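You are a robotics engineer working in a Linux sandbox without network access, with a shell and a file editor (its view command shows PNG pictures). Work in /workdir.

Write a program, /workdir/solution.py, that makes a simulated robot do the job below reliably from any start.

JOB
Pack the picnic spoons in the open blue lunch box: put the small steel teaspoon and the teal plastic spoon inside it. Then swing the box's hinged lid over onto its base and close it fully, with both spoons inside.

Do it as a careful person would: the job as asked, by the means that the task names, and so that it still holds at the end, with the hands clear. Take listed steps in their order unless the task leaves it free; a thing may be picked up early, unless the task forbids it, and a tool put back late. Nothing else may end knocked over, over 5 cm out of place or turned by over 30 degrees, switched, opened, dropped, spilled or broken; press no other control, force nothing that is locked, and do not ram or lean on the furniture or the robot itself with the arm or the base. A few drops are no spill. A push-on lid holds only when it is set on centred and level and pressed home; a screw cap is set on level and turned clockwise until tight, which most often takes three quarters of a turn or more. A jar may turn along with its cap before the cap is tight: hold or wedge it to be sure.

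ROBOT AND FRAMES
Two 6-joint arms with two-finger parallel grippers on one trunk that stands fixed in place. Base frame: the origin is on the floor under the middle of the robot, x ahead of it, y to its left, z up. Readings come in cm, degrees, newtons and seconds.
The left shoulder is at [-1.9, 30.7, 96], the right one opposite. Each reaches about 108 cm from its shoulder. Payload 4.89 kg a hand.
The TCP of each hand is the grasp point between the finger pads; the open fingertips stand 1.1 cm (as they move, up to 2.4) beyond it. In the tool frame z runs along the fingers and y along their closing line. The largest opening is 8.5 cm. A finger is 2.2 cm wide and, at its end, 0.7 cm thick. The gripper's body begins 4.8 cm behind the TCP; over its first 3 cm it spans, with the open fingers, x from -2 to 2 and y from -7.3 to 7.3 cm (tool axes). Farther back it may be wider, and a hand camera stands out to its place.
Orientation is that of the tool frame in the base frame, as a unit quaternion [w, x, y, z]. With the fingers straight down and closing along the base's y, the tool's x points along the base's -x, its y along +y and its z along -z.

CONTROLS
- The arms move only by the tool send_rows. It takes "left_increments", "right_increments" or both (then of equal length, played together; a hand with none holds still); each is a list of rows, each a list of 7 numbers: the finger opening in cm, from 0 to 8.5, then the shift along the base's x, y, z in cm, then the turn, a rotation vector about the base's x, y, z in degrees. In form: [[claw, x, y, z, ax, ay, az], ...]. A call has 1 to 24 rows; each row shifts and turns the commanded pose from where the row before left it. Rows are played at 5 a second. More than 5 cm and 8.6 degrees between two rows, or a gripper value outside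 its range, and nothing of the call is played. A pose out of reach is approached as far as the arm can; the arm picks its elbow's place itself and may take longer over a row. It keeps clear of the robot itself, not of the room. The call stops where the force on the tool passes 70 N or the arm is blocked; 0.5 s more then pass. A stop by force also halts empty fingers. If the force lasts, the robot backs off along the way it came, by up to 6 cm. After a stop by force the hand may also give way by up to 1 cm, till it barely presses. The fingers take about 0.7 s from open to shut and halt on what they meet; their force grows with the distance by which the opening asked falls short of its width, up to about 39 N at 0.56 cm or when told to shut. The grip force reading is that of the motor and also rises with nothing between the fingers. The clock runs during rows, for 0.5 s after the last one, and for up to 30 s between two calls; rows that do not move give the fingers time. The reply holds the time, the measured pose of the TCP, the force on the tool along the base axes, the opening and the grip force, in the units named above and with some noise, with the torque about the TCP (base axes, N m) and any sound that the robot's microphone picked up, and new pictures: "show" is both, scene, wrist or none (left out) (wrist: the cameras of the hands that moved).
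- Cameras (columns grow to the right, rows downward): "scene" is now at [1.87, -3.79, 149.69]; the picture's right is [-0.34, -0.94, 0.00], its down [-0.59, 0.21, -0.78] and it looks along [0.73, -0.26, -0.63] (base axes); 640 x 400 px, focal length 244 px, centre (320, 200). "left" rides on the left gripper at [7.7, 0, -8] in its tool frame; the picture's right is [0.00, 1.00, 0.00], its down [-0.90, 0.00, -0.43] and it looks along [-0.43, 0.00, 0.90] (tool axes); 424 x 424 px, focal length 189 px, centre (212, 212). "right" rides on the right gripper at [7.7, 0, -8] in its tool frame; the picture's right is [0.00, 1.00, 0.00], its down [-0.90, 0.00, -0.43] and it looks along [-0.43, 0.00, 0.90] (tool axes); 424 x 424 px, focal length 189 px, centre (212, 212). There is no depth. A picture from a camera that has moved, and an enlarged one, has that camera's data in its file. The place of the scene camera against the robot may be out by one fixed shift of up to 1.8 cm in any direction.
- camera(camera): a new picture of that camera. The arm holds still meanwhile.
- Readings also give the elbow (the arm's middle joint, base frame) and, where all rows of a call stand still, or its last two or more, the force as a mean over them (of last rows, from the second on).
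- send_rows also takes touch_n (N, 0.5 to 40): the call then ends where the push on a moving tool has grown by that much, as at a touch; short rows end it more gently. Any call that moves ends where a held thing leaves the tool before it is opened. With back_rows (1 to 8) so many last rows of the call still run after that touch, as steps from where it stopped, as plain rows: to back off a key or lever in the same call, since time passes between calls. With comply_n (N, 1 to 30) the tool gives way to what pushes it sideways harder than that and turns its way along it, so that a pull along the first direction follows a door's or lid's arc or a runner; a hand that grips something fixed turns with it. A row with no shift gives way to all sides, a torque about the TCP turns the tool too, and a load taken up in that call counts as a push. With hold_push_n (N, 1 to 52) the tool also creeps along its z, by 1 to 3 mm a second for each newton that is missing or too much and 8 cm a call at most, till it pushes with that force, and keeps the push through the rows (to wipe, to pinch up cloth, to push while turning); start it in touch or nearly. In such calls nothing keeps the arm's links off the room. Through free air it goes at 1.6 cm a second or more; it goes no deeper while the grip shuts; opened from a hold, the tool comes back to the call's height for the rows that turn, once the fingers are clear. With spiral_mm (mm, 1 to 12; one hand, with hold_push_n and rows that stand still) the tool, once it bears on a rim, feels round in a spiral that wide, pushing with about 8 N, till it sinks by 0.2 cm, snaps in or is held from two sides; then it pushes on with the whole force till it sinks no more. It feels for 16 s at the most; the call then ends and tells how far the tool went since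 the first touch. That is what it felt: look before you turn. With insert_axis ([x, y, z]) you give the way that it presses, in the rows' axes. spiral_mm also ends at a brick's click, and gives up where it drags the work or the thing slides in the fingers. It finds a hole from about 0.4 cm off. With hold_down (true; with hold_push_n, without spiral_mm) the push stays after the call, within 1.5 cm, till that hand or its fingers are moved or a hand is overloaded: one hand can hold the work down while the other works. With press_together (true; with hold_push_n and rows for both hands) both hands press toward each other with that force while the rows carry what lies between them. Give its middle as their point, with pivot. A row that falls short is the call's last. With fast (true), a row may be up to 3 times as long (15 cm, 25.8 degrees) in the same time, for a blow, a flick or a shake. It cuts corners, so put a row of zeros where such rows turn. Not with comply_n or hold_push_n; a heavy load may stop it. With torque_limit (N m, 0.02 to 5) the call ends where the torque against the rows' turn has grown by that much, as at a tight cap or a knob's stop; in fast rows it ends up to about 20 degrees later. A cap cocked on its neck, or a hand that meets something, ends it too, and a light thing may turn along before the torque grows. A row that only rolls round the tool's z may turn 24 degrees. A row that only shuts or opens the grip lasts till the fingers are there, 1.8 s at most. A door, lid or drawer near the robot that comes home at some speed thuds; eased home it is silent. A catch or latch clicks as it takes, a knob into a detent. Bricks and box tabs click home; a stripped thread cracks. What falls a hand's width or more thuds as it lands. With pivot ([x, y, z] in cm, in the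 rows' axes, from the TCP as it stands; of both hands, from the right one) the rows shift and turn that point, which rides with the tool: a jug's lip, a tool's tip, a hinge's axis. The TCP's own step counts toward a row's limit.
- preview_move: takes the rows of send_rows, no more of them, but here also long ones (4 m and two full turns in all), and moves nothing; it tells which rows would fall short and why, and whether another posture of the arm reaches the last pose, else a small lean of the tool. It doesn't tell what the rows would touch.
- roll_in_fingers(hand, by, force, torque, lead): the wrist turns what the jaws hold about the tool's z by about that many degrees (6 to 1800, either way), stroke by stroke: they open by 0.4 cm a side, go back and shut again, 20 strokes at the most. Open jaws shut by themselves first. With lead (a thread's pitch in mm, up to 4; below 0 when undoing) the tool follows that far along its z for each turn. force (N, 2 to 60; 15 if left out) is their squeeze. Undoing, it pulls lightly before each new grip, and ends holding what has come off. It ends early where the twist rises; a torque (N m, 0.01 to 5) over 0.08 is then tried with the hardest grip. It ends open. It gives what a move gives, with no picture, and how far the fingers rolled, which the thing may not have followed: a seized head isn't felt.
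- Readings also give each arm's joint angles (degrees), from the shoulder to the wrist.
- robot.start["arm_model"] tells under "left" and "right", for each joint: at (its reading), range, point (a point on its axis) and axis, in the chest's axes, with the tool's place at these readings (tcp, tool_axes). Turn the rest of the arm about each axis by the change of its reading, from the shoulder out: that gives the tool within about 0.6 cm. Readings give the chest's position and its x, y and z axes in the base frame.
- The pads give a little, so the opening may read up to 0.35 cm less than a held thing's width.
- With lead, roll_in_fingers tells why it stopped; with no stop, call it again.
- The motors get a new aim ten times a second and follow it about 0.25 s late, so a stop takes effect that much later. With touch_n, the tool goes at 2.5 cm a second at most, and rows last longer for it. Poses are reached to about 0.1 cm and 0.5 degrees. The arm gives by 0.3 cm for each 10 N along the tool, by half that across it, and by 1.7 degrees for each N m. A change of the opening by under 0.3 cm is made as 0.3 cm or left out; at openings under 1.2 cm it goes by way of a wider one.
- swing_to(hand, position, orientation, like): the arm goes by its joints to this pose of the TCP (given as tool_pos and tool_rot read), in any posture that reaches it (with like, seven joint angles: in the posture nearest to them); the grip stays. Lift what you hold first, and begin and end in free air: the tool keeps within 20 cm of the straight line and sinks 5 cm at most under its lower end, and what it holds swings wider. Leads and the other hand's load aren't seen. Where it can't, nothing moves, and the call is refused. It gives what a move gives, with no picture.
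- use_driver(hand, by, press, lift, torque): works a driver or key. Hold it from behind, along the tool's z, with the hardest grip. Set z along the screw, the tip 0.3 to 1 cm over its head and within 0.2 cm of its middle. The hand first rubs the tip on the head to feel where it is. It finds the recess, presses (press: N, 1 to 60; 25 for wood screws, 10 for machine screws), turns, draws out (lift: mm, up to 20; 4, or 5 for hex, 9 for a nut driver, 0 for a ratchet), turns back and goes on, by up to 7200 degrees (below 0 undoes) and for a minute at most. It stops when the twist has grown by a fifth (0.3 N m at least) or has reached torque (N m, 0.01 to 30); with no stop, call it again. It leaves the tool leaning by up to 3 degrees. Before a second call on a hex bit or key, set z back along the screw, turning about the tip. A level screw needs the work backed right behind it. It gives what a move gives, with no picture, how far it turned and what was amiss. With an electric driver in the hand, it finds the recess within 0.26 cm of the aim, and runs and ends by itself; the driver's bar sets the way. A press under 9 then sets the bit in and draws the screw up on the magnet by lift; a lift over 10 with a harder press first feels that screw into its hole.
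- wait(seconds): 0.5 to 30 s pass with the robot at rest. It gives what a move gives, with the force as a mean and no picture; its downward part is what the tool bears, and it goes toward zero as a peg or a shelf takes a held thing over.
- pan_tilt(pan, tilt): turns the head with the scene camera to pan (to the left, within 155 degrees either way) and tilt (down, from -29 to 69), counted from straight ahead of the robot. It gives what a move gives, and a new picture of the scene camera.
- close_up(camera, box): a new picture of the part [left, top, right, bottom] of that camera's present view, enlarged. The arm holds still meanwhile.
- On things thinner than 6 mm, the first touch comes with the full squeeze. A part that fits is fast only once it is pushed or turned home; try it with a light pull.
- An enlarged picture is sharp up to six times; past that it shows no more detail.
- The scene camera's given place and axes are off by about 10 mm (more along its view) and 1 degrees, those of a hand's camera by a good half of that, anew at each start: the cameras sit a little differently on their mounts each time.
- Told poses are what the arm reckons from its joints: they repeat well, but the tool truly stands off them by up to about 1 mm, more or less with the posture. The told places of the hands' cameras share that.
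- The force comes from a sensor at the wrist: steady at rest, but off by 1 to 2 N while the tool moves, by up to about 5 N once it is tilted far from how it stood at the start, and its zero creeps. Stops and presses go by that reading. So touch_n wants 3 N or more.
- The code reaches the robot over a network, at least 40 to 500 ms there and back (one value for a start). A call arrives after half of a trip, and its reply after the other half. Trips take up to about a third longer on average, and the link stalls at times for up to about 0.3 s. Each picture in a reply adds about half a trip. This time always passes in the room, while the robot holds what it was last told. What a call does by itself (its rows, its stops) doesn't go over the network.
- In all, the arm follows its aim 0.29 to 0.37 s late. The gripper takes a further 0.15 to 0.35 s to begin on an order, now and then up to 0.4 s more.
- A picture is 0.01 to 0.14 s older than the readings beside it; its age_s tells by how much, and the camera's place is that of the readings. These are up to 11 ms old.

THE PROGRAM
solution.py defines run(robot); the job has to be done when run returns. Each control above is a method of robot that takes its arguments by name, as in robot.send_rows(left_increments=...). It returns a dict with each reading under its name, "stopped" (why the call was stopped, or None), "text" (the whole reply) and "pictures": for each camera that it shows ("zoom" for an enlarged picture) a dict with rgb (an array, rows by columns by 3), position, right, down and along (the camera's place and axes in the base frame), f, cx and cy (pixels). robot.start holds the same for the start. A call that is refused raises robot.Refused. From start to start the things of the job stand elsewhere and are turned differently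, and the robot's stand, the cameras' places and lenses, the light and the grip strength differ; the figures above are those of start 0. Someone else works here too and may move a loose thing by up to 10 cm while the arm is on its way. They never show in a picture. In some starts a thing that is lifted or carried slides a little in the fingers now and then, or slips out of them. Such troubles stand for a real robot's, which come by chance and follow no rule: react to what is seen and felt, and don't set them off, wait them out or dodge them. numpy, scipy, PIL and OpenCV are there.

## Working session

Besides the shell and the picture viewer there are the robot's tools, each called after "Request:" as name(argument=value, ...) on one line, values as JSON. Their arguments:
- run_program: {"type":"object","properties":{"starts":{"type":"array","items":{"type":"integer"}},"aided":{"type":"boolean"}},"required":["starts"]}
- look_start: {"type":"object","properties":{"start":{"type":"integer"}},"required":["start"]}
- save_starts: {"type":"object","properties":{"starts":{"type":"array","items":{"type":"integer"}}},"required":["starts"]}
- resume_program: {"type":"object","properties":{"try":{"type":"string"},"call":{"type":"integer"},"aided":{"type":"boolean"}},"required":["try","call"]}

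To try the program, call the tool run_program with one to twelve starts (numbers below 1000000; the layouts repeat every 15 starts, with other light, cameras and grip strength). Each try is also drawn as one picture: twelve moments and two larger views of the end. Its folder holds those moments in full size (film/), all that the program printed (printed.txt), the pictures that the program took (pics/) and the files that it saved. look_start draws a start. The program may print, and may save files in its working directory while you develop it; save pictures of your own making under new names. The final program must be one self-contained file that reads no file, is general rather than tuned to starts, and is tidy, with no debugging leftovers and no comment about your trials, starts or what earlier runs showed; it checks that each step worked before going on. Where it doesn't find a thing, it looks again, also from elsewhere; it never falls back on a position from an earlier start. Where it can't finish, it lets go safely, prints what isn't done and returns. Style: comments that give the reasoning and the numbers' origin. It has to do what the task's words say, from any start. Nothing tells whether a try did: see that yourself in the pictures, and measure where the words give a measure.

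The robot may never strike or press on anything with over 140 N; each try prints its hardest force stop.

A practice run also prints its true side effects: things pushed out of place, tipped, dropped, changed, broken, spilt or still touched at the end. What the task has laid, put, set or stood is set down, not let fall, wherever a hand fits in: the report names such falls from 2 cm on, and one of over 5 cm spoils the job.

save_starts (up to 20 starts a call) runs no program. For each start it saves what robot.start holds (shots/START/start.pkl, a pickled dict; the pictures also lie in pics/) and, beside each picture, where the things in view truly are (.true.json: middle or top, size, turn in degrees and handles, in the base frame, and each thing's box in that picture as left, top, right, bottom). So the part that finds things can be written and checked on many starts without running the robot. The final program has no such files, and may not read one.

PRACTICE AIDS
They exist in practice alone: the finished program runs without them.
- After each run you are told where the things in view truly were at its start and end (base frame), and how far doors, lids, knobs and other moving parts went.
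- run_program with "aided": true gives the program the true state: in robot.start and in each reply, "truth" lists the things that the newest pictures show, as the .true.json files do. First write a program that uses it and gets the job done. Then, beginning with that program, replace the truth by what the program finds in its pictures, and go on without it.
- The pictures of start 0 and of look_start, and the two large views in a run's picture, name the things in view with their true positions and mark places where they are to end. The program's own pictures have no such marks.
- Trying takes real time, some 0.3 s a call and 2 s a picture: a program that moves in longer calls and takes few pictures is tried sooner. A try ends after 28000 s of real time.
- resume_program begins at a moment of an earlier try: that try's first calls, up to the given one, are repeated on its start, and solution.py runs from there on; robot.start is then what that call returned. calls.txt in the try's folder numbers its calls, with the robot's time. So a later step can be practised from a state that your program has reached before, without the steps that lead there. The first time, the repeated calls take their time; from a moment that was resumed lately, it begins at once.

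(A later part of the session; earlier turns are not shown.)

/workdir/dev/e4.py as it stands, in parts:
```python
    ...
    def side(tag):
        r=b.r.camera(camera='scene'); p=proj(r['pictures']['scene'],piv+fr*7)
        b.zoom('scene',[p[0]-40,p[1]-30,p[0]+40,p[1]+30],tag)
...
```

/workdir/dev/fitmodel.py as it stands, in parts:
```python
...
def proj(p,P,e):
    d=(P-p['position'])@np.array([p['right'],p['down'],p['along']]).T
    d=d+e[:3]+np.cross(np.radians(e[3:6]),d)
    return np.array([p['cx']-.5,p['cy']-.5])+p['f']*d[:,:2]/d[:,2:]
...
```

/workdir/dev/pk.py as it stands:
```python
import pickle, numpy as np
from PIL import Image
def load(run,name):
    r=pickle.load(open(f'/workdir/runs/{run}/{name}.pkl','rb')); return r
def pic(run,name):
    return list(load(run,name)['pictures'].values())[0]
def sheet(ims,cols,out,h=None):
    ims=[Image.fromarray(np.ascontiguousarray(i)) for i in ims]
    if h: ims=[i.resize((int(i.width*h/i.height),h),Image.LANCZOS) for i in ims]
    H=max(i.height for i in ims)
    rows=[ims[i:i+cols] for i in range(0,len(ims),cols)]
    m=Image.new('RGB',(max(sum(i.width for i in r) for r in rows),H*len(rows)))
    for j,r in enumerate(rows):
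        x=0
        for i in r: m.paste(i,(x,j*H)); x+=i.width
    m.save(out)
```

View /workdir/v/a.png

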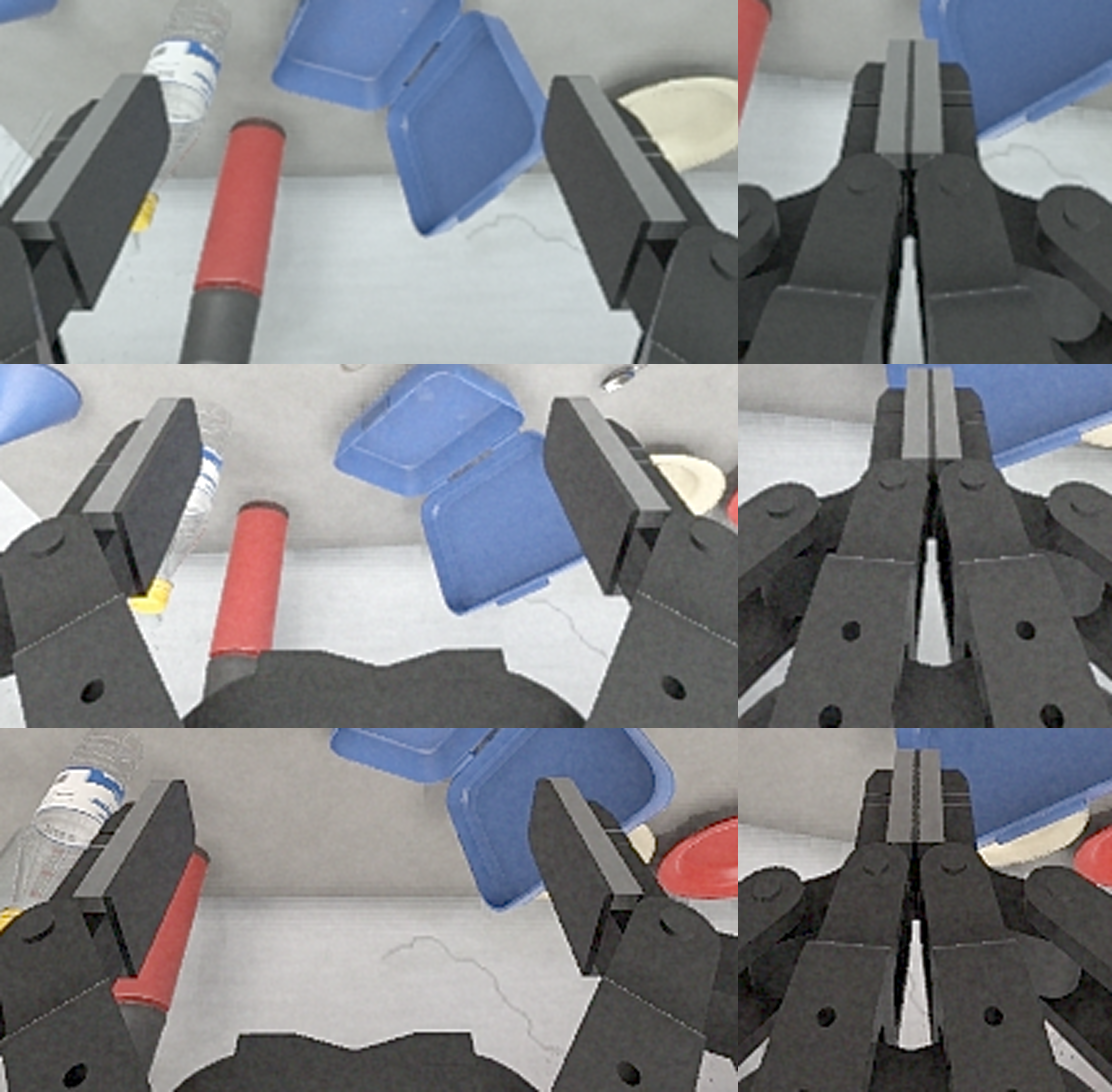

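```bash
cd /workdir/dev; cat > p0_head.py <<'EOF'
"""Pack two spoons into the blue lunch box and shut its lid.

The hand cameras find the counter, the box and the spoons. Each spoon is pinched by its
handle, carried low and set down on the floor of the box. A fingertip then swings the lid
over and presses it home. Everything is looked at again just before it is touched, and each
step is checked before the next begins.

Units are cm, degrees and newtons, in the robot's base frame unless said otherwise.
"""
from dataclasses import dataclass, replace
from itertools import product

import cv2
import numpy as np
from scipy import ndimage, optimize
from scipy.spatial.transform import Rotation

UP = np.array([0.0, 0.0, 1.0])
HANDS = ("left", "right")


class CannotFinish(Exception):
    """The job cannot go on; the message says why."""


def heading(angle):
    """Level unit vector at this angle from the base's x."""
    return np.array([np.cos(np.radians(angle)), np.sin(np.radians(angle)), 0.0])


def angle_of(vector):
    return np.degrees(np.arctan2(vector[..., 1], vector[..., 0]))


def wrap(angle):
    return (angle + 180) % 360 - 180


def turn(axis, angle):
    return Rotation.from_euler(axis, angle, degrees=True).as_matrix()


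EOF
cat > p1_things.py <<'EOF'
# ---------------------------------------------------------------- shapes of the things

# Lunch box, measured from its outline in calibrated pictures and by touch. In the box's own
# frame the origin is under its middle, x runs from the hinge to the catch, y along the hinge.
HINGE = np.array([-7.0, 0.0, 4.4])
RIM_HEIGHT = 4.3
FLOOR_HEIGHT = 0.4
FLOOR_HALF = np.array([5.5, 9.1])   # the flat part of the floor
LID_OPEN = 105.0                    # the lid leans on its stop at this angle
LID_THICK = 3.1
LID_CORNER = 13.3                   # from the hinge to where the lid's top rounds off


def rounded_ring(half_x, half_y, radius, z, middle_x=0.0):
    """Outline of a level rectangle with round corners."""
    angle = np.radians(np.concatenate([q + np.linspace(0, 90, 6) for q in (0, 90, 180, 270)]))
    side_x, side_y = np.repeat([1, -1, -1, 1], 6), np.repeat([1, 1, -1, -1], 6)
    return np.stack([middle_x + side_x * (half_x - radius) + radius * np.cos(angle),
                     side_y * (half_y - radius) + radius * np.sin(angle), np.full(24, z)], 1)


# Both halves are convex, so a few rings give their outline from any side.
BASE_SHELL = np.vstack([rounded_ring(6.0, 9.5, 2.5, 0.0), rounded_ring(6.4, 9.9, 2.8, 0.5),
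                        rounded_ring(6.9, 10.4, 2.5, RIM_HEIGHT)])
LID_SHELL = np.vstack([rounded_ring(6.9, 10.4, 2.5, 0.0, 7), rounded_ring(6.8, 10.3, 2.7, 2.1, 7),
                       rounded_ring(6.3, 9.8, 2.4, 2.7, 7)])


@dataclass
class Box:
    origin: np.ndarray
    yaw: float
    lid: float = LID_OPEN

    def place(self, points):
        """Box frame to base frame."""
        return np.asarray(points) @ turn("z", self.yaw).T + self.origin

    def local(self, points):
        return (points - self.origin) @ turn("z", self.yaw)

    def on_lid(self, points):
        """Lid frame (origin on the hinge, axes as the box's when it is shut) to base frame."""
        return self.place(np.asarray(points) @ turn("y", -self.lid).T + HINGE)

    def shells(self):
        return np.stack([self.place(BASE_SHELL), self.on_lid(LID_SHELL)])

    def distance(self, points):
        """How far points are from the walls of the base and from the hollow lid."""
        local = self.local(points)
        in_lid = (local - HINGE) @ turn("y", -self.lid) - [7, 0, 0]

        def past_wall(p, half):
            q = np.abs(p[..., :2]) - (np.array(half) - 2.5)
            return np.linalg.norm(np.maximum(q, 0), axis=-1) + np.minimum(q.max(-1), 0) - 2.5

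        base = np.hypot(past_wall(local, (6.7, 10.2)), np.maximum(local[..., 2] - RIM_HEIGHT, 0))
        wall, depth = past_wall(in_lid, (6.9, 10.4)), in_lid[..., 2]
        lid_wall = np.hypot(wall, np.maximum(np.abs(depth - LID_THICK / 2) - LID_THICK / 2, 0))
        lid_top = np.hypot(np.maximum(wall, 0), depth - LID_THICK)
        return np.minimum(base, np.minimum(lid_wall, lid_top)) - 0.2


@dataclass(frozen=True)
class SpoonKind:
    """Outline of a spoon from above, measured in close pictures."""
    name: str
    length: float
    bowl_length: float
    bowl_width: float
    neck_width: float
    end_width: float


STEEL = SpoonKind("steel teaspoon", 14.0, 4.6, 2.9, 0.45, 0.9)
TEAL = SpoonKind("teal spoon", 14.4, 5.0, 3.1, 0.6, 1.15)
SPOON_MID_HEIGHT = 0.7      # both stand about 1.4 cm tall where they lie


@dataclass
class Spoon:
    kind: SpoonKind
    middle: np.ndarray
    yaw: float              # from the handle toward the bowl
    score: float = 0.0

    def along(self, distances):
        return self.middle + np.multiply.outer(distances, heading(self.yaw))


EOF
cat > p2_vision.py <<'EOF'
# ---------------------------------------------------------------- seeing

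def fingertip(gap):
    """How far the fingertips stand beyond the TCP. The fingers swing on 5.7 cm links, which
    gives the stated 1.1 cm when open and 2.4 cm when nearly shut."""
    return min(2.4, np.sqrt(5.7 ** 2 - (gap / 2 - 0.5) ** 2) - 3.2)


def sample(image, pixels):
    """Bilinear reading of an image at (column, row) places."""
    return ndimage.map_coordinates(image, [pixels[..., 1], pixels[..., 0]], order=1, mode="nearest")


class View:
    """A colour-balanced picture with its camera. gap is that of the fingers in the picture."""

    def __init__(self, picture, shift=0.0, gap=None):
        self.position = picture["position"] + shift
        self.axes = np.array([picture["right"], picture["down"], picture["along"]])
        self.focal = picture["f"]
        self.centre = np.array([picture["cx"], picture["cy"]]) - 0.5
        # Counter, floor and walls are grey: their median colour is the camera's cast.
        rgb = cv2.GaussianBlur(picture["rgb"].astype(np.float32), (0, 0), 0.6)
        top = rgb.max(2)
        greyish = (top > 60) & (top - rgb.min(2) < 0.3 * top)
        self.rgb = rgb * (128 / np.median(rgb[greyish], 0) if greyish.sum() > 500 else 1)
        self.open = np.ones(top.shape, bool)
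        if gap is not None:
            # The gripper fills a wedge at the foot of the picture. Its bounds are tangents of
            # the viewing angle, with a margin for the play of the camera's mount.
            rows, columns = np.indices(top.shape)
            across = np.abs(columns - self.centre[0]) / self.focal
            down = (rows - self.centre[1]) / self.focal
            fingers = (down > 0.04) & (across < 0.045 * gap + 0.16 + 0.3 * down)
            self.open = ~(fingers | (down > 0.27 + 0.33 * (across - 0.045 * gap)))

    def project(self, points):
        local = (points - self.position) @ self.axes.T
        return self.centre + self.focal * local[..., :2] / np.maximum(local[..., 2:], 0.5)

    def at_height(self, pixels, z):
        """Where the rays through these pixels meet the level plane z."""
        flat = (np.asarray(pixels, float) - self.centre) / self.focal
        rays = flat @ self.axes[:2] + self.axes[2]
        return self.position + rays * (z - self.position[2]) / np.minimum(rays[..., 2:], -0.02)

    def sees(self, points):
        column, row = np.moveaxis(np.round(self.project(points)).astype(int), -1, 0)
        rows, columns = self.open.shape
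        inside = (column > 1) & (column < columns - 2) & (row > 1) & (row < rows - 2)
        return inside & self.open[row.clip(0, rows - 1), column.clip(0, columns - 1)]

    def from_above(self, grid):
        """The picture redrawn on a grid of points, and where it shows anything."""
        pixels = self.project(grid).astype(np.float32)
        rgb = cv2.remap(self.rgb.astype(np.float32), pixels, None, cv2.INTER_LINEAR,
                        borderMode=cv2.BORDER_REPLICATE)
        return rgb, self.sees(grid)


def level_grid(middle, half, cell):
    """Points of a level square; rows run along x and columns along y."""
    steps = np.arange(-round(half / cell), round(half / cell) + 1) * cell
    return middle + np.stack(np.meshgrid(steps, steps, [0.0], indexing="ij"), -1)[:, :, 0]


# Colour tests are ratios, so that shade and exposure drop out. Each threshold lies about
# half-way between grey and the thing's own colour.
def is_blue(rgb):
    return rgb[..., 2] - rgb[..., :2].max(-1) > 0.2 * rgb[..., 2] + 3


def is_teal(rgb):
    red, green, blue = np.moveaxis(rgb, -1, 0)
    return (green - red > 0.25 * green + 5) & (blue > 0.9 * green) & (blue < 1.4 * green)


def is_green(rgb):
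    return rgb[..., 1] - rgb[..., ::2].max(-1) > 0.12 * rgb[..., 1] + 2


def is_yellow(rgb):
    red, green, blue = np.moveaxis(rgb, -1, 0)
    return (green > 110) & (blue < 0.5 * green) & (red > green) & (red < 1.6 * green)


def mount_error(picture, tcp, rotation, gap):
    """How far a hand camera sits from its told place, in tool axes.

    Each open pad is a block 2.2 cm wide, 0.7 cm thick and 3.75 cm long, with a light side
    toward the camera and a black inner face. The camera is shifted until the edges of both
    blocks fall on steps from dark to light."""
    tip, inner = fingertip(gap), gap / 2
    rear, outer = tip - 3.75, inner + 0.7
    edges = [((1.1, inner, rear), (1.1, inner, tip), (-0.25, 0, 0), (0, 0.15, 0)),
             ((-1.1, inner, rear), (-1.1, inner, tip - 0.3), (0.25, 0, 0), (-0.25, 0, 0)),
             ((-0.8, inner, tip), (0.9, inner, tip), (0, 0, -0.3), (0, 0, 0.3)),
             ((1.1, outer, rear), (1.1, outer, tip - 1.8), (0, 0.12, 0), (0, -0.12, 0)),
             ((1.1, inner, rear), (1.1, outer, rear), (0, 0, -0.12), (0, 0, 0.12))]
    pairs = np.concatenate([[np.linspace(a, b, 8) + dark, np.linspace(a, b, 8) + light]
                            for a, b, dark, light in edges], 1)
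    pairs = np.concatenate([pairs, pairs * [1, -1, 1]], 1)
    view = View(picture)
    brightness = np.log(view.rgb.max(2) + 10)
    best = np.zeros(3)
    for span, count in ((1.8, 25), (0.2, 9)):
        shifts = best + np.array(list(product(np.linspace(-span, span, count), repeat=3)))
        points = (pairs[:, None] - shifts[:, None]) @ rotation.T + tcp
        dark, light = sample(brightness, view.project(points))
        best = shifts[np.tanh(2 * (light - dark)).mean(1).argmax()]
    return best


def box_overlap(box, views):
    """Share of the drawn box and of the blue patches under it that the two have in common."""
    common = either = 0
    for view in views:
        drawn = np.zeros(view.open.shape, np.uint8)
        for shell in view.project(box.shells()):
            cv2.fillConvexPoly(drawn, cv2.convexHull(np.round(shell).astype(np.int32)), 1)
        drawn = (drawn > 0) & view.open
        hit = np.bincount(view.patches[drawn], minlength=len(view.patch_sizes))[1:]
        sizes = view.patch_sizes[1:]
        common += hit.sum()
        either += drawn.sum() + (sizes - hit)[hit > 0.2 * sizes].sum()
    return common / max(either, 1)


def outline_of(box, view):
    """Points of the box's visible outline, as weights on the corners of its two shells."""
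    pixels = view.project(box.shells()).astype(np.float32)
    count, weights = pixels.shape[1], []
    for own in (0, 1):
        hull = cv2.convexHull(pixels[own], returnPoints=False)[:, 0] + own * count
        other = cv2.convexHull(pixels[1 - own])
        corners = pixels.reshape(-1, 2)
        for a, b in zip(hull, np.roll(hull, 1)):
            steps = min(int(np.linalg.norm(corners[a] - corners[b]) / 5) + 1, 60)
            for t in np.arange(steps) / steps:
                x, y = corners[a] * (1 - t) + corners[b] * t
                if cv2.pointPolygonTest(other, (float(x), float(y)), True) < -2:
                    weights.append(np.zeros(2 * count))
                    weights[-1][[a, b]] = 1 - t, t
    weights = np.reshape(weights, (-1, 2 * count))
    return weights[view.sees(weights @ box.shells().reshape(-1, 3))]


def fit_box(box, views, height_doubt):
    """Move the box until its outline lies on the edge of the blue."""
    def build(x):
        return Box(x[:3].copy(), x[3], x[4])

    x = first = np.array([*box.origin, box.yaw, box.lid])
    for tolerance in (8, 3, 1):     # pixels; farther outliers are things in front or behind
        outlines = [outline_of(build(x), view) for view in views]

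        def misfit(x):
            corners = build(x).shells().reshape(-1, 3)
            gaps = [sample(v.off_blue, v.project(w @ corners)) for v, w in zip(views, outlines)]
            gaps = np.concatenate(gaps) / tolerance
            return np.append(np.sign(gaps) * np.sqrt(np.log1p(gaps ** 2)),
                             [3 * (x[2] - first[2]) / height_doubt, 0.3 * (x[4] - first[4])])

        x = optimize.least_squares(misfit, x, x_scale=[1, 1, 1, 5, 5], max_nfev=15).x
    return build(x)


def find_box(views, height, height_doubt, lid=LID_OPEN, expected=None):
    """The box in these views with its overlap, 1 being a perfect match."""
    for view in views:
        blue = ndimage.binary_fill_holes(is_blue(view.rgb))
        view.off_blue = np.where(blue, 0.5 - ndimage.distance_transform_edt(blue),
                                 ndimage.distance_transform_edt(~blue) - 0.5)
        view.patches = ndimage.label(blue & view.open)[0]
        view.patch_sizes = np.bincount(view.patches.ravel())

    def best_fit(guesses):
        boxes = [fit_box(guess, views, height_doubt) for guess in guesses]
        return max(((box, box_overlap(box, views)) for box in boxes), key=lambda found: found[1],
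                   default=(None, 0.0))

    if expected is not None:
        box, overlap = best_fit([replace(expected, lid=lid)])
        if overlap > 0.9:
            return box, overlap
    # Try every big blue patch in every turn. Cloth, funnel and bucket have other outlines.
    guesses = []
    for view in views:
        for patch in 1 + np.argsort(-view.patch_sizes[1:])[:3]:
            pixel = np.argwhere(view.patches == patch).mean(0)[::-1]
            for yaw in range(0, 360, 15):
                box = Box(np.array([0, 0, height]), yaw, lid)
                middle = box.shells().mean((0, 1))
                box.origin = box.origin + view.at_height(pixel, middle[2]) - middle
                guesses.append(box)
    guesses.sort(key=lambda box: -box_overlap(box, views))
    return best_fit(guesses[:8])


def spoon_stencils(kind, yaw, cell):
    """Averaging kernels for a spoon's bowl, its handle and the bare ground on either side."""
    grid = level_grid(np.zeros(3), kind.length / 2 + 1.6, cell)
    along, aside = grid @ heading(yaw), grid @ heading(yaw + 90)
    half, neck = kind.length / 2, kind.length / 2 - kind.bowl_length
    oval = np.hypot((along - (half + neck) / 2) * kind.bowl_width / kind.bowl_length, aside)
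    off_bowl = oval - kind.bowl_width / 2
    width = np.interp(along, [-half, neck], [kind.end_width, kind.neck_width])
    off_handle = np.maximum(np.abs(aside) - width / 2, np.maximum(-half - along, along - neck))
    off = np.minimum(off_bowl, off_handle)
    ground = np.clip(1 - np.abs(off - 0.8) / 0.6, 0, 1)
    parts = (np.clip(0.5 - off_bowl / cell, 0, 1), np.clip(0.5 - off_handle / cell, 0, 1),
             ground * (aside > 0), ground * (aside <= 0))
    return [(part / part.sum()).astype(np.float32) for part in parts]


def spoon_evidence(view, kind, grid, cell):
    """Per grid point, from 0 to 1: does it look like this spoon's stuff?"""
    rgb, seen = view.from_above(grid)
    teal = is_teal(rgb)
    if kind is TEAL:
        return (teal & seen).astype(np.float32)
    # Steel has no colour of its own. It mirrors the room, so it is far darker or lighter than
    # the ground around it, and changes sharply from point to point.
    light = np.clip(rgb.mean(2), 0, 255)
    ground = cv2.medianBlur(light.astype(np.uint8), int(2.5 / cell) * 2 + 1) + 10.0
    disc = np.ones((int(0.2 / cell) * 2 + 1,) * 2, np.uint8)
    sharp = cv2.morphologyEx(light, cv2.MORPH_GRADIENT, disc) / ground
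    apart = np.abs(light + 10 - ground) / ground
    steel = np.clip((np.maximum(apart, 0.7 * sharp) - 0.12) / 0.25, 0, 1)
    return (steel * seen * ~ndimage.binary_dilation(teal, disc, 2)).astype(np.float32)


def match_spoon(view, kind, middle, half, cell, yaws, allowed=None):
    """The best match of a spoon's outline within half cm of middle, on middle's level."""
    grid = level_grid(middle, half + kind.length / 2 + 1.6, cell)
    evidence = spoon_evidence(view, kind, grid, cell)
    mask = np.abs(grid - middle).max(-1) <= half
    if allowed is not None:
        mask &= allowed(grid)
    best = Spoon(kind, middle, 0.0, -1.0)
    for yaw in yaws:
        bowl, handle, left, right = (cv2.filter2D(evidence, -1, stencil)
                                     for stencil in spoon_stencils(kind, yaw, cell))
        # The geometric mean wants both parts: a stain has no handle, an edge no bowl.
        score = np.sqrt(np.maximum(bowl * handle, 0)) - np.maximum(left, right)
        score = np.where(mask, score, -1)
        peak = np.unravel_index(score.argmax(), score.shape)
        if score[peak] > best.score:
            best = Spoon(kind, grid[peak], yaw, float(score[peak]))
    return best


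def find_spoon(view, kind, middle, half, allowed=None):
    """Search coarsely in all turns, then finely around the best match."""
    rough = match_spoon(view, kind, middle, half, 0.2, range(0, 360, 5), allowed)
    return match_spoon(view, kind, rough.middle, 0.8, 0.1, rough.yaw + np.arange(-5, 5.1), allowed)


EOF
cat > tv.py <<'EOF'
import time
from pk import *
exec(open('p0_head.py').read()+open('p1_things.py').read()+open('p2_vision.py').read())
np.set_printoptions(precision=2,suppress=True)
def pose(r,h):
    w,x,y,z=r[h+'_tool_rot']; return np.array(r[h+'_tool_pos']),Rotation.from_quat([x,y,z,w]).as_matrix()
def tr(r,n,k='centre'):
    for t in r['truth']:
        if t['name']==n and k in t: return t
BX={17:(80.9,-24.5,-23),19:(92.3,-13.2,-11),20:(89.5,-17.3,-35),22:(71.3,-19,64),25:(72.9,-17.8,-26),26:(73.7,-22.2,-98)}
for s,(x,y,yaw) in BX.items():
    run=f'007_start{s}'; S=load(run,'start'); err={}
    for h,n in(('left','L'),('right','R')):
        e0=mount_error(S['pictures'][h],*pose(S,h),8.5)
        r=load(run,n); rr=r if h+'_tool_pos' in r else None
        p=pic(run,n); R=down_=None
        if rr is None:
            R=turn('y',-15)@np.diag([-1,1,-1.]); tcp=p['position']-R@[7.7,0,-8]
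        else: tcp,R=pose(r,h)
        err[h]=mount_error(p,tcp,R,8.5); print(s,h,e0,err[h],rr is None)
    def view(n,h,gap):
        p=pic(run,n); A=np.array([p['right'],p['down'],p['along']])
        M=np.array([[0,1,0],[-.902,0,-.432],[-.432,0,.902]]); R=A.T@M
        return View(p,R@err[h],gap)
    for vs in ([('box','right',0)],[('R','right',None)],[('R','right',None),('L','left',None)]):
        t=time.process_time(); b,o=find_box([view(*v) for v in vs],90,10)
        print('  box',b.origin-[x,y,91],round(wrap(b.yaw-yaw+90),1),round(b.lid,1),round(o,3),round(time.process_time()-t,1))
    for n,kind,tn in(('teas',STEEL,'teaspoon'),('teal',TEAL,'teal plastic spoon')):
        T=tr(S,tn)
        for v,mid,half in((view(n,'left',3.5),np.array(T['centre'])+[3,2,0],14),(view('L','left',None),np.array([78,8,91.7]),34),(view('Lz','left',None),np.array([78,8,91.7]),34)):
            t=time.process_time(); sp=find_spoon(v,kind,mid,half)
            print('  ',n,(sp.middle-T['centre'])[:2],round(wrap(sp.yaw-T['yaw'])),round(sp.score,2),round(time.process_time()-t,1),end='|')
        print()
EOF
python3 tv.py
```

```text
17 left [-0.05 -0.3   0.75] [-0.05 -0.35  0.75] True
17 right [-0.3  0.3  0.4] [-0.25  0.3   0.45] True
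  box [ 0.09 -0.18  0.38] -1.0 105.3 0.971 0.2
  box [ 0.05 -0.27  0.34] -0.5 105.6 0.964 0.2
  box [-0.23 -0.3   0.48] -0.6 104.8 0.936 0.4
   teas [ 0.  -0.3] 1 0.67 0.8|   teas [19.8 32.7] 46 0.71 3.0|   teas [19.2 32.6] 45 0.71 3.0|
   teal [ 0.4 -0.2] -1 0.94 0.7|   teal [ 0.7 -0.1] 0 0.94 3.3|   teal [ 0.7 -0.1] -1 0.95 3.4|
19 left [-0.4   0.25  0.1 ] [-0.3   0.2   0.05] True
19 right [-0.25  0.35  0.75] [-0.2   0.3   0.75] True
  box [-0.12  0.03  0.17] -1.4 106.9 0.974 0.3
  box [ 0.   -0.02  0.23] -0.5 105.0 0.693 0.3
  box [-0.42 -0.19  0.4 ] -0.7 104.8 0.63 0.4
   teas [ 0.1 -1. ] 5 0.72 0.8|   teas [-19.1  28.6] 11 0.74 3.1|   teas [-19.   30.1] -169 0.73 3.2|
   teal [ 0.1 -0.1] -1 0.99 0.8|   teal [ 0.1 -0.3] 0 0.96 3.4|   teal [ 0.1 -0.3] -1 0.97 3.4|
20 left [ 0.1  -0.05 -0.75] [ 0.15 -0.05 -0.75] True
20 right [-0.5  -0.1  -0.75] [-0.45 -0.15 -0.75] True
  box [-0.04 -0.26 -0.19] -0.8 104.0 0.974 0.3
  box [ 0.08 -0.34 -0.65] -0.4 104.1 0.907 0.2
  box [-0.05 -0.55 -0.26] 0.5 105.1 0.777 0.4
   teas [ 0.2 -0.2] 0 0.72 0.8|   teas [ 0.5 -0.3] 2 0.69 3.2|   teas [ 0.7 -0.4] 2 0.81 3.2|
   teal [ 0.3 -0.2] 0 0.95 0.7|   teal [ 0.4 -0.1] -1 0.92 3.3|   teal [ 0.4 -0.1] -1 0.93 3.1|
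22 left [-0.   -0.35 -0.15] [-0.   -0.35 -0.35] True
22 right [-0.15  0.3   0.85] [-0.1   0.2   0.95] True
  box [-0.28  0.11  0.01] 0.3 105.1 0.976 0.2
  box [-0.4   0.23  0.05] -0.2 104.9 0.97 0.2
  box [-0.69  0.19  0.6 ] -0.3 104.4 0.924 0.4
   teas [ 0.  -0.2] 0 0.57 0.7|   teas [ 2.3 33.3] 18 0.7 3.2|   teas [ 1.7 33.2] -162 0.71 3.2|
   teal [ 0.1 -0.3] 0 0.93 0.8|   teal [ 0.2 -0.2] 0 0.86 3.5|   teal [ 0.2 -0.2] -1 0.89 2.9|
25 left [-0.25 -0.3  -0.65] [-0.2  -0.35 -0.7 ] True
25 right [ 0.05  0.2  -0.85] [ 0.1   0.15 -0.8 ] True
  box [-0.02 -0.14  0.1 ] -0.6 106.3 0.977 0.2
  box [-0.12 -0.04 -0.02] -0.4 106.0 0.882 0.2
  box [ 0.03 -0.01  0.06] 0.1 105.5 0.906 0.4
   teas [0. 0.] -1 0.93 0.8|   teas [0.4 0. ] -3 0.85 3.2|   teas [0.3 0. ] -3 0.85 3.2|
   teal [ 0.1 -0.1] 0 0.99 0.8|   teal [0.2 0. ] 0 1.0 3.3|   teal [0.2 0. ] 0 1.0 3.4|
26 left [-0.55  0.1   0.15] [-0.45 -0.    0.1 ] True
26 right [-0.15 -0.2  -0.1 ] [-0.05 -0.25 -0.1 ] True
  box [-0.18 -0.05 -0.16] -0.3 102.6 0.982 0.2
  box [-0.33 -0.02 -0.11] -0.6 105.0 0.969 0.2
  box [-0.36 -0.08  0.1 ] -0.2 105.1 0.966 0.4
   teas [-0.3  0. ] 0 0.6 0.8|   teas [ 20.3 -36.9] 137 0.64 3.2|   teas [ 20.1 -36.7] 137 0.64 3.3|
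   teal [-0.2  0. ] 1 0.93 0.8|   teal [-0.1 -0.1] 1 0.9 3.4|   teal [-0.1 -0.2] 1 0.92 3.4|
```

```bash
cd /workdir/dev; cat > edge.py <<'EOF'
import json
from pk import *
exec(open('p0_head.py').read()+open('p1_things.py').read()+open('p2_vision.py').read())
np.set_printoptions(precision=1,suppress=True)
from scipy import stats
for s in range(15):
    S=pickle.load(open(f'../shots/{s}/start.pkl','rb')); P=[]
    for h in HANDS:
        v=View(S['pictures'][h],gap=8.5); g=ndimage.binary_opening(is_green(v.rgb),iterations=2)
        for c in range(20,404,4):
            r=np.nonzero(g[:,c])[0]
            if len(r)>4 and r[-1]<238: P.append(v.at_height([c,r[-1]+.5],88))
    P=np.array(P)
    if len(P)<10: print(s,'none'); continue
    m,c,_,_=stats.theilslopes(P[:,0],P[:,1]); n=np.array([1,-m,0])/np.hypot(1,m)
    T={t['name']:t for t in json.load(open(f'../shots/{s}/pics/000_scene.true.json'))['things']}
    d=lambda p:round(float((np.array(p)-[c,0,0])@n),1)
    lid=T['lunch box lid']; piv=np.array(lid['pivot']); fr=(piv-lid['centre'])*[1,1,0]; fr/=np.linalg.norm(fr)
    print(s,len(P),'edge',round(c,1),round(float(angle_of(n)),1),'box',d(piv+7*fr),'behind lid',d(piv-9*fr),'catch',d(piv+12*fr),'spoons',[d(T[k]['centre']) for k in('teaspoon','teal plastic spoon') if k in T], d(T['lid']['centre']) if 'lid' in T else '')
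ims=[]
for s in (17,19):
    v=View(pic(f'007_start{s}','scene')); im=pic(f'007_start{s}','scene')['rgb'].copy()
    c,a={17:(53.3,1),19:(74,0)}[s]
    ims.append(im)
sheet(ims,2,'/workdir/v/a.png')
EOF
python3 edge.py
```

```text
0 136 edge 53.5 2.9 box 14.9 behind lid 0.9 catch 19.3 spoons [19.8, 6.4] 26.9
1 111 edge 56.7 7.0 box 8.5 behind lid 7.7 catch 8.8 spoons [15.2, 19.1] 
2 137 edge 52.7 1.8 box 27.4 behind lid 34.3 catch 25.3 spoons [5.9, 12.4] 
3 11 edge 57.4 4.9 box 17.9 behind lid 2.1 catch 22.9 spoons [15.9, 26.4] 
4 none
5 129 edge 58.9 4.3 box 29.2 behind lid 39.6 catch 26.0 spoons [19.9, 11.7] 
6 138 edge 53.7 2.1 box 19.8 behind lid 15.4 catch 21.2 spoons [6.1, 20.9] 
7 95 edge 60.4 1.6 box 10.3 behind lid -3.8 catch 14.7 spoons [21.5, 12.8] 
8 95 edge 53.8 -1.3 box 11.6 behind lid 2.0 catch 14.6 spoons [16.3, 12.4] 26.6
9 135 edge 58.3 6.5 box 16.5 behind lid 6.9 catch 19.4 spoons [11.0, 25.3] 
10 65 edge 55.2 -0.3 box 17.6 behind lid 25.0 catch 15.3 spoons [18.1, 14.4] 
11 29 edge 58.7 3.8 box 13.5 behind lid 29.2 catch 8.7 spoons [20.8, 7.5] 27.0
12 none
13 148 edge 56.6 -1.2 box 22.7 behind lid 33.9 catch 19.2 spoons [2.0, 8.6] 26.5
14 99 edge 55.6 -3.1 box 11.3 behind lid 25.3 catch 6.9 spoons [14.5, 17.8] 26.7
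```

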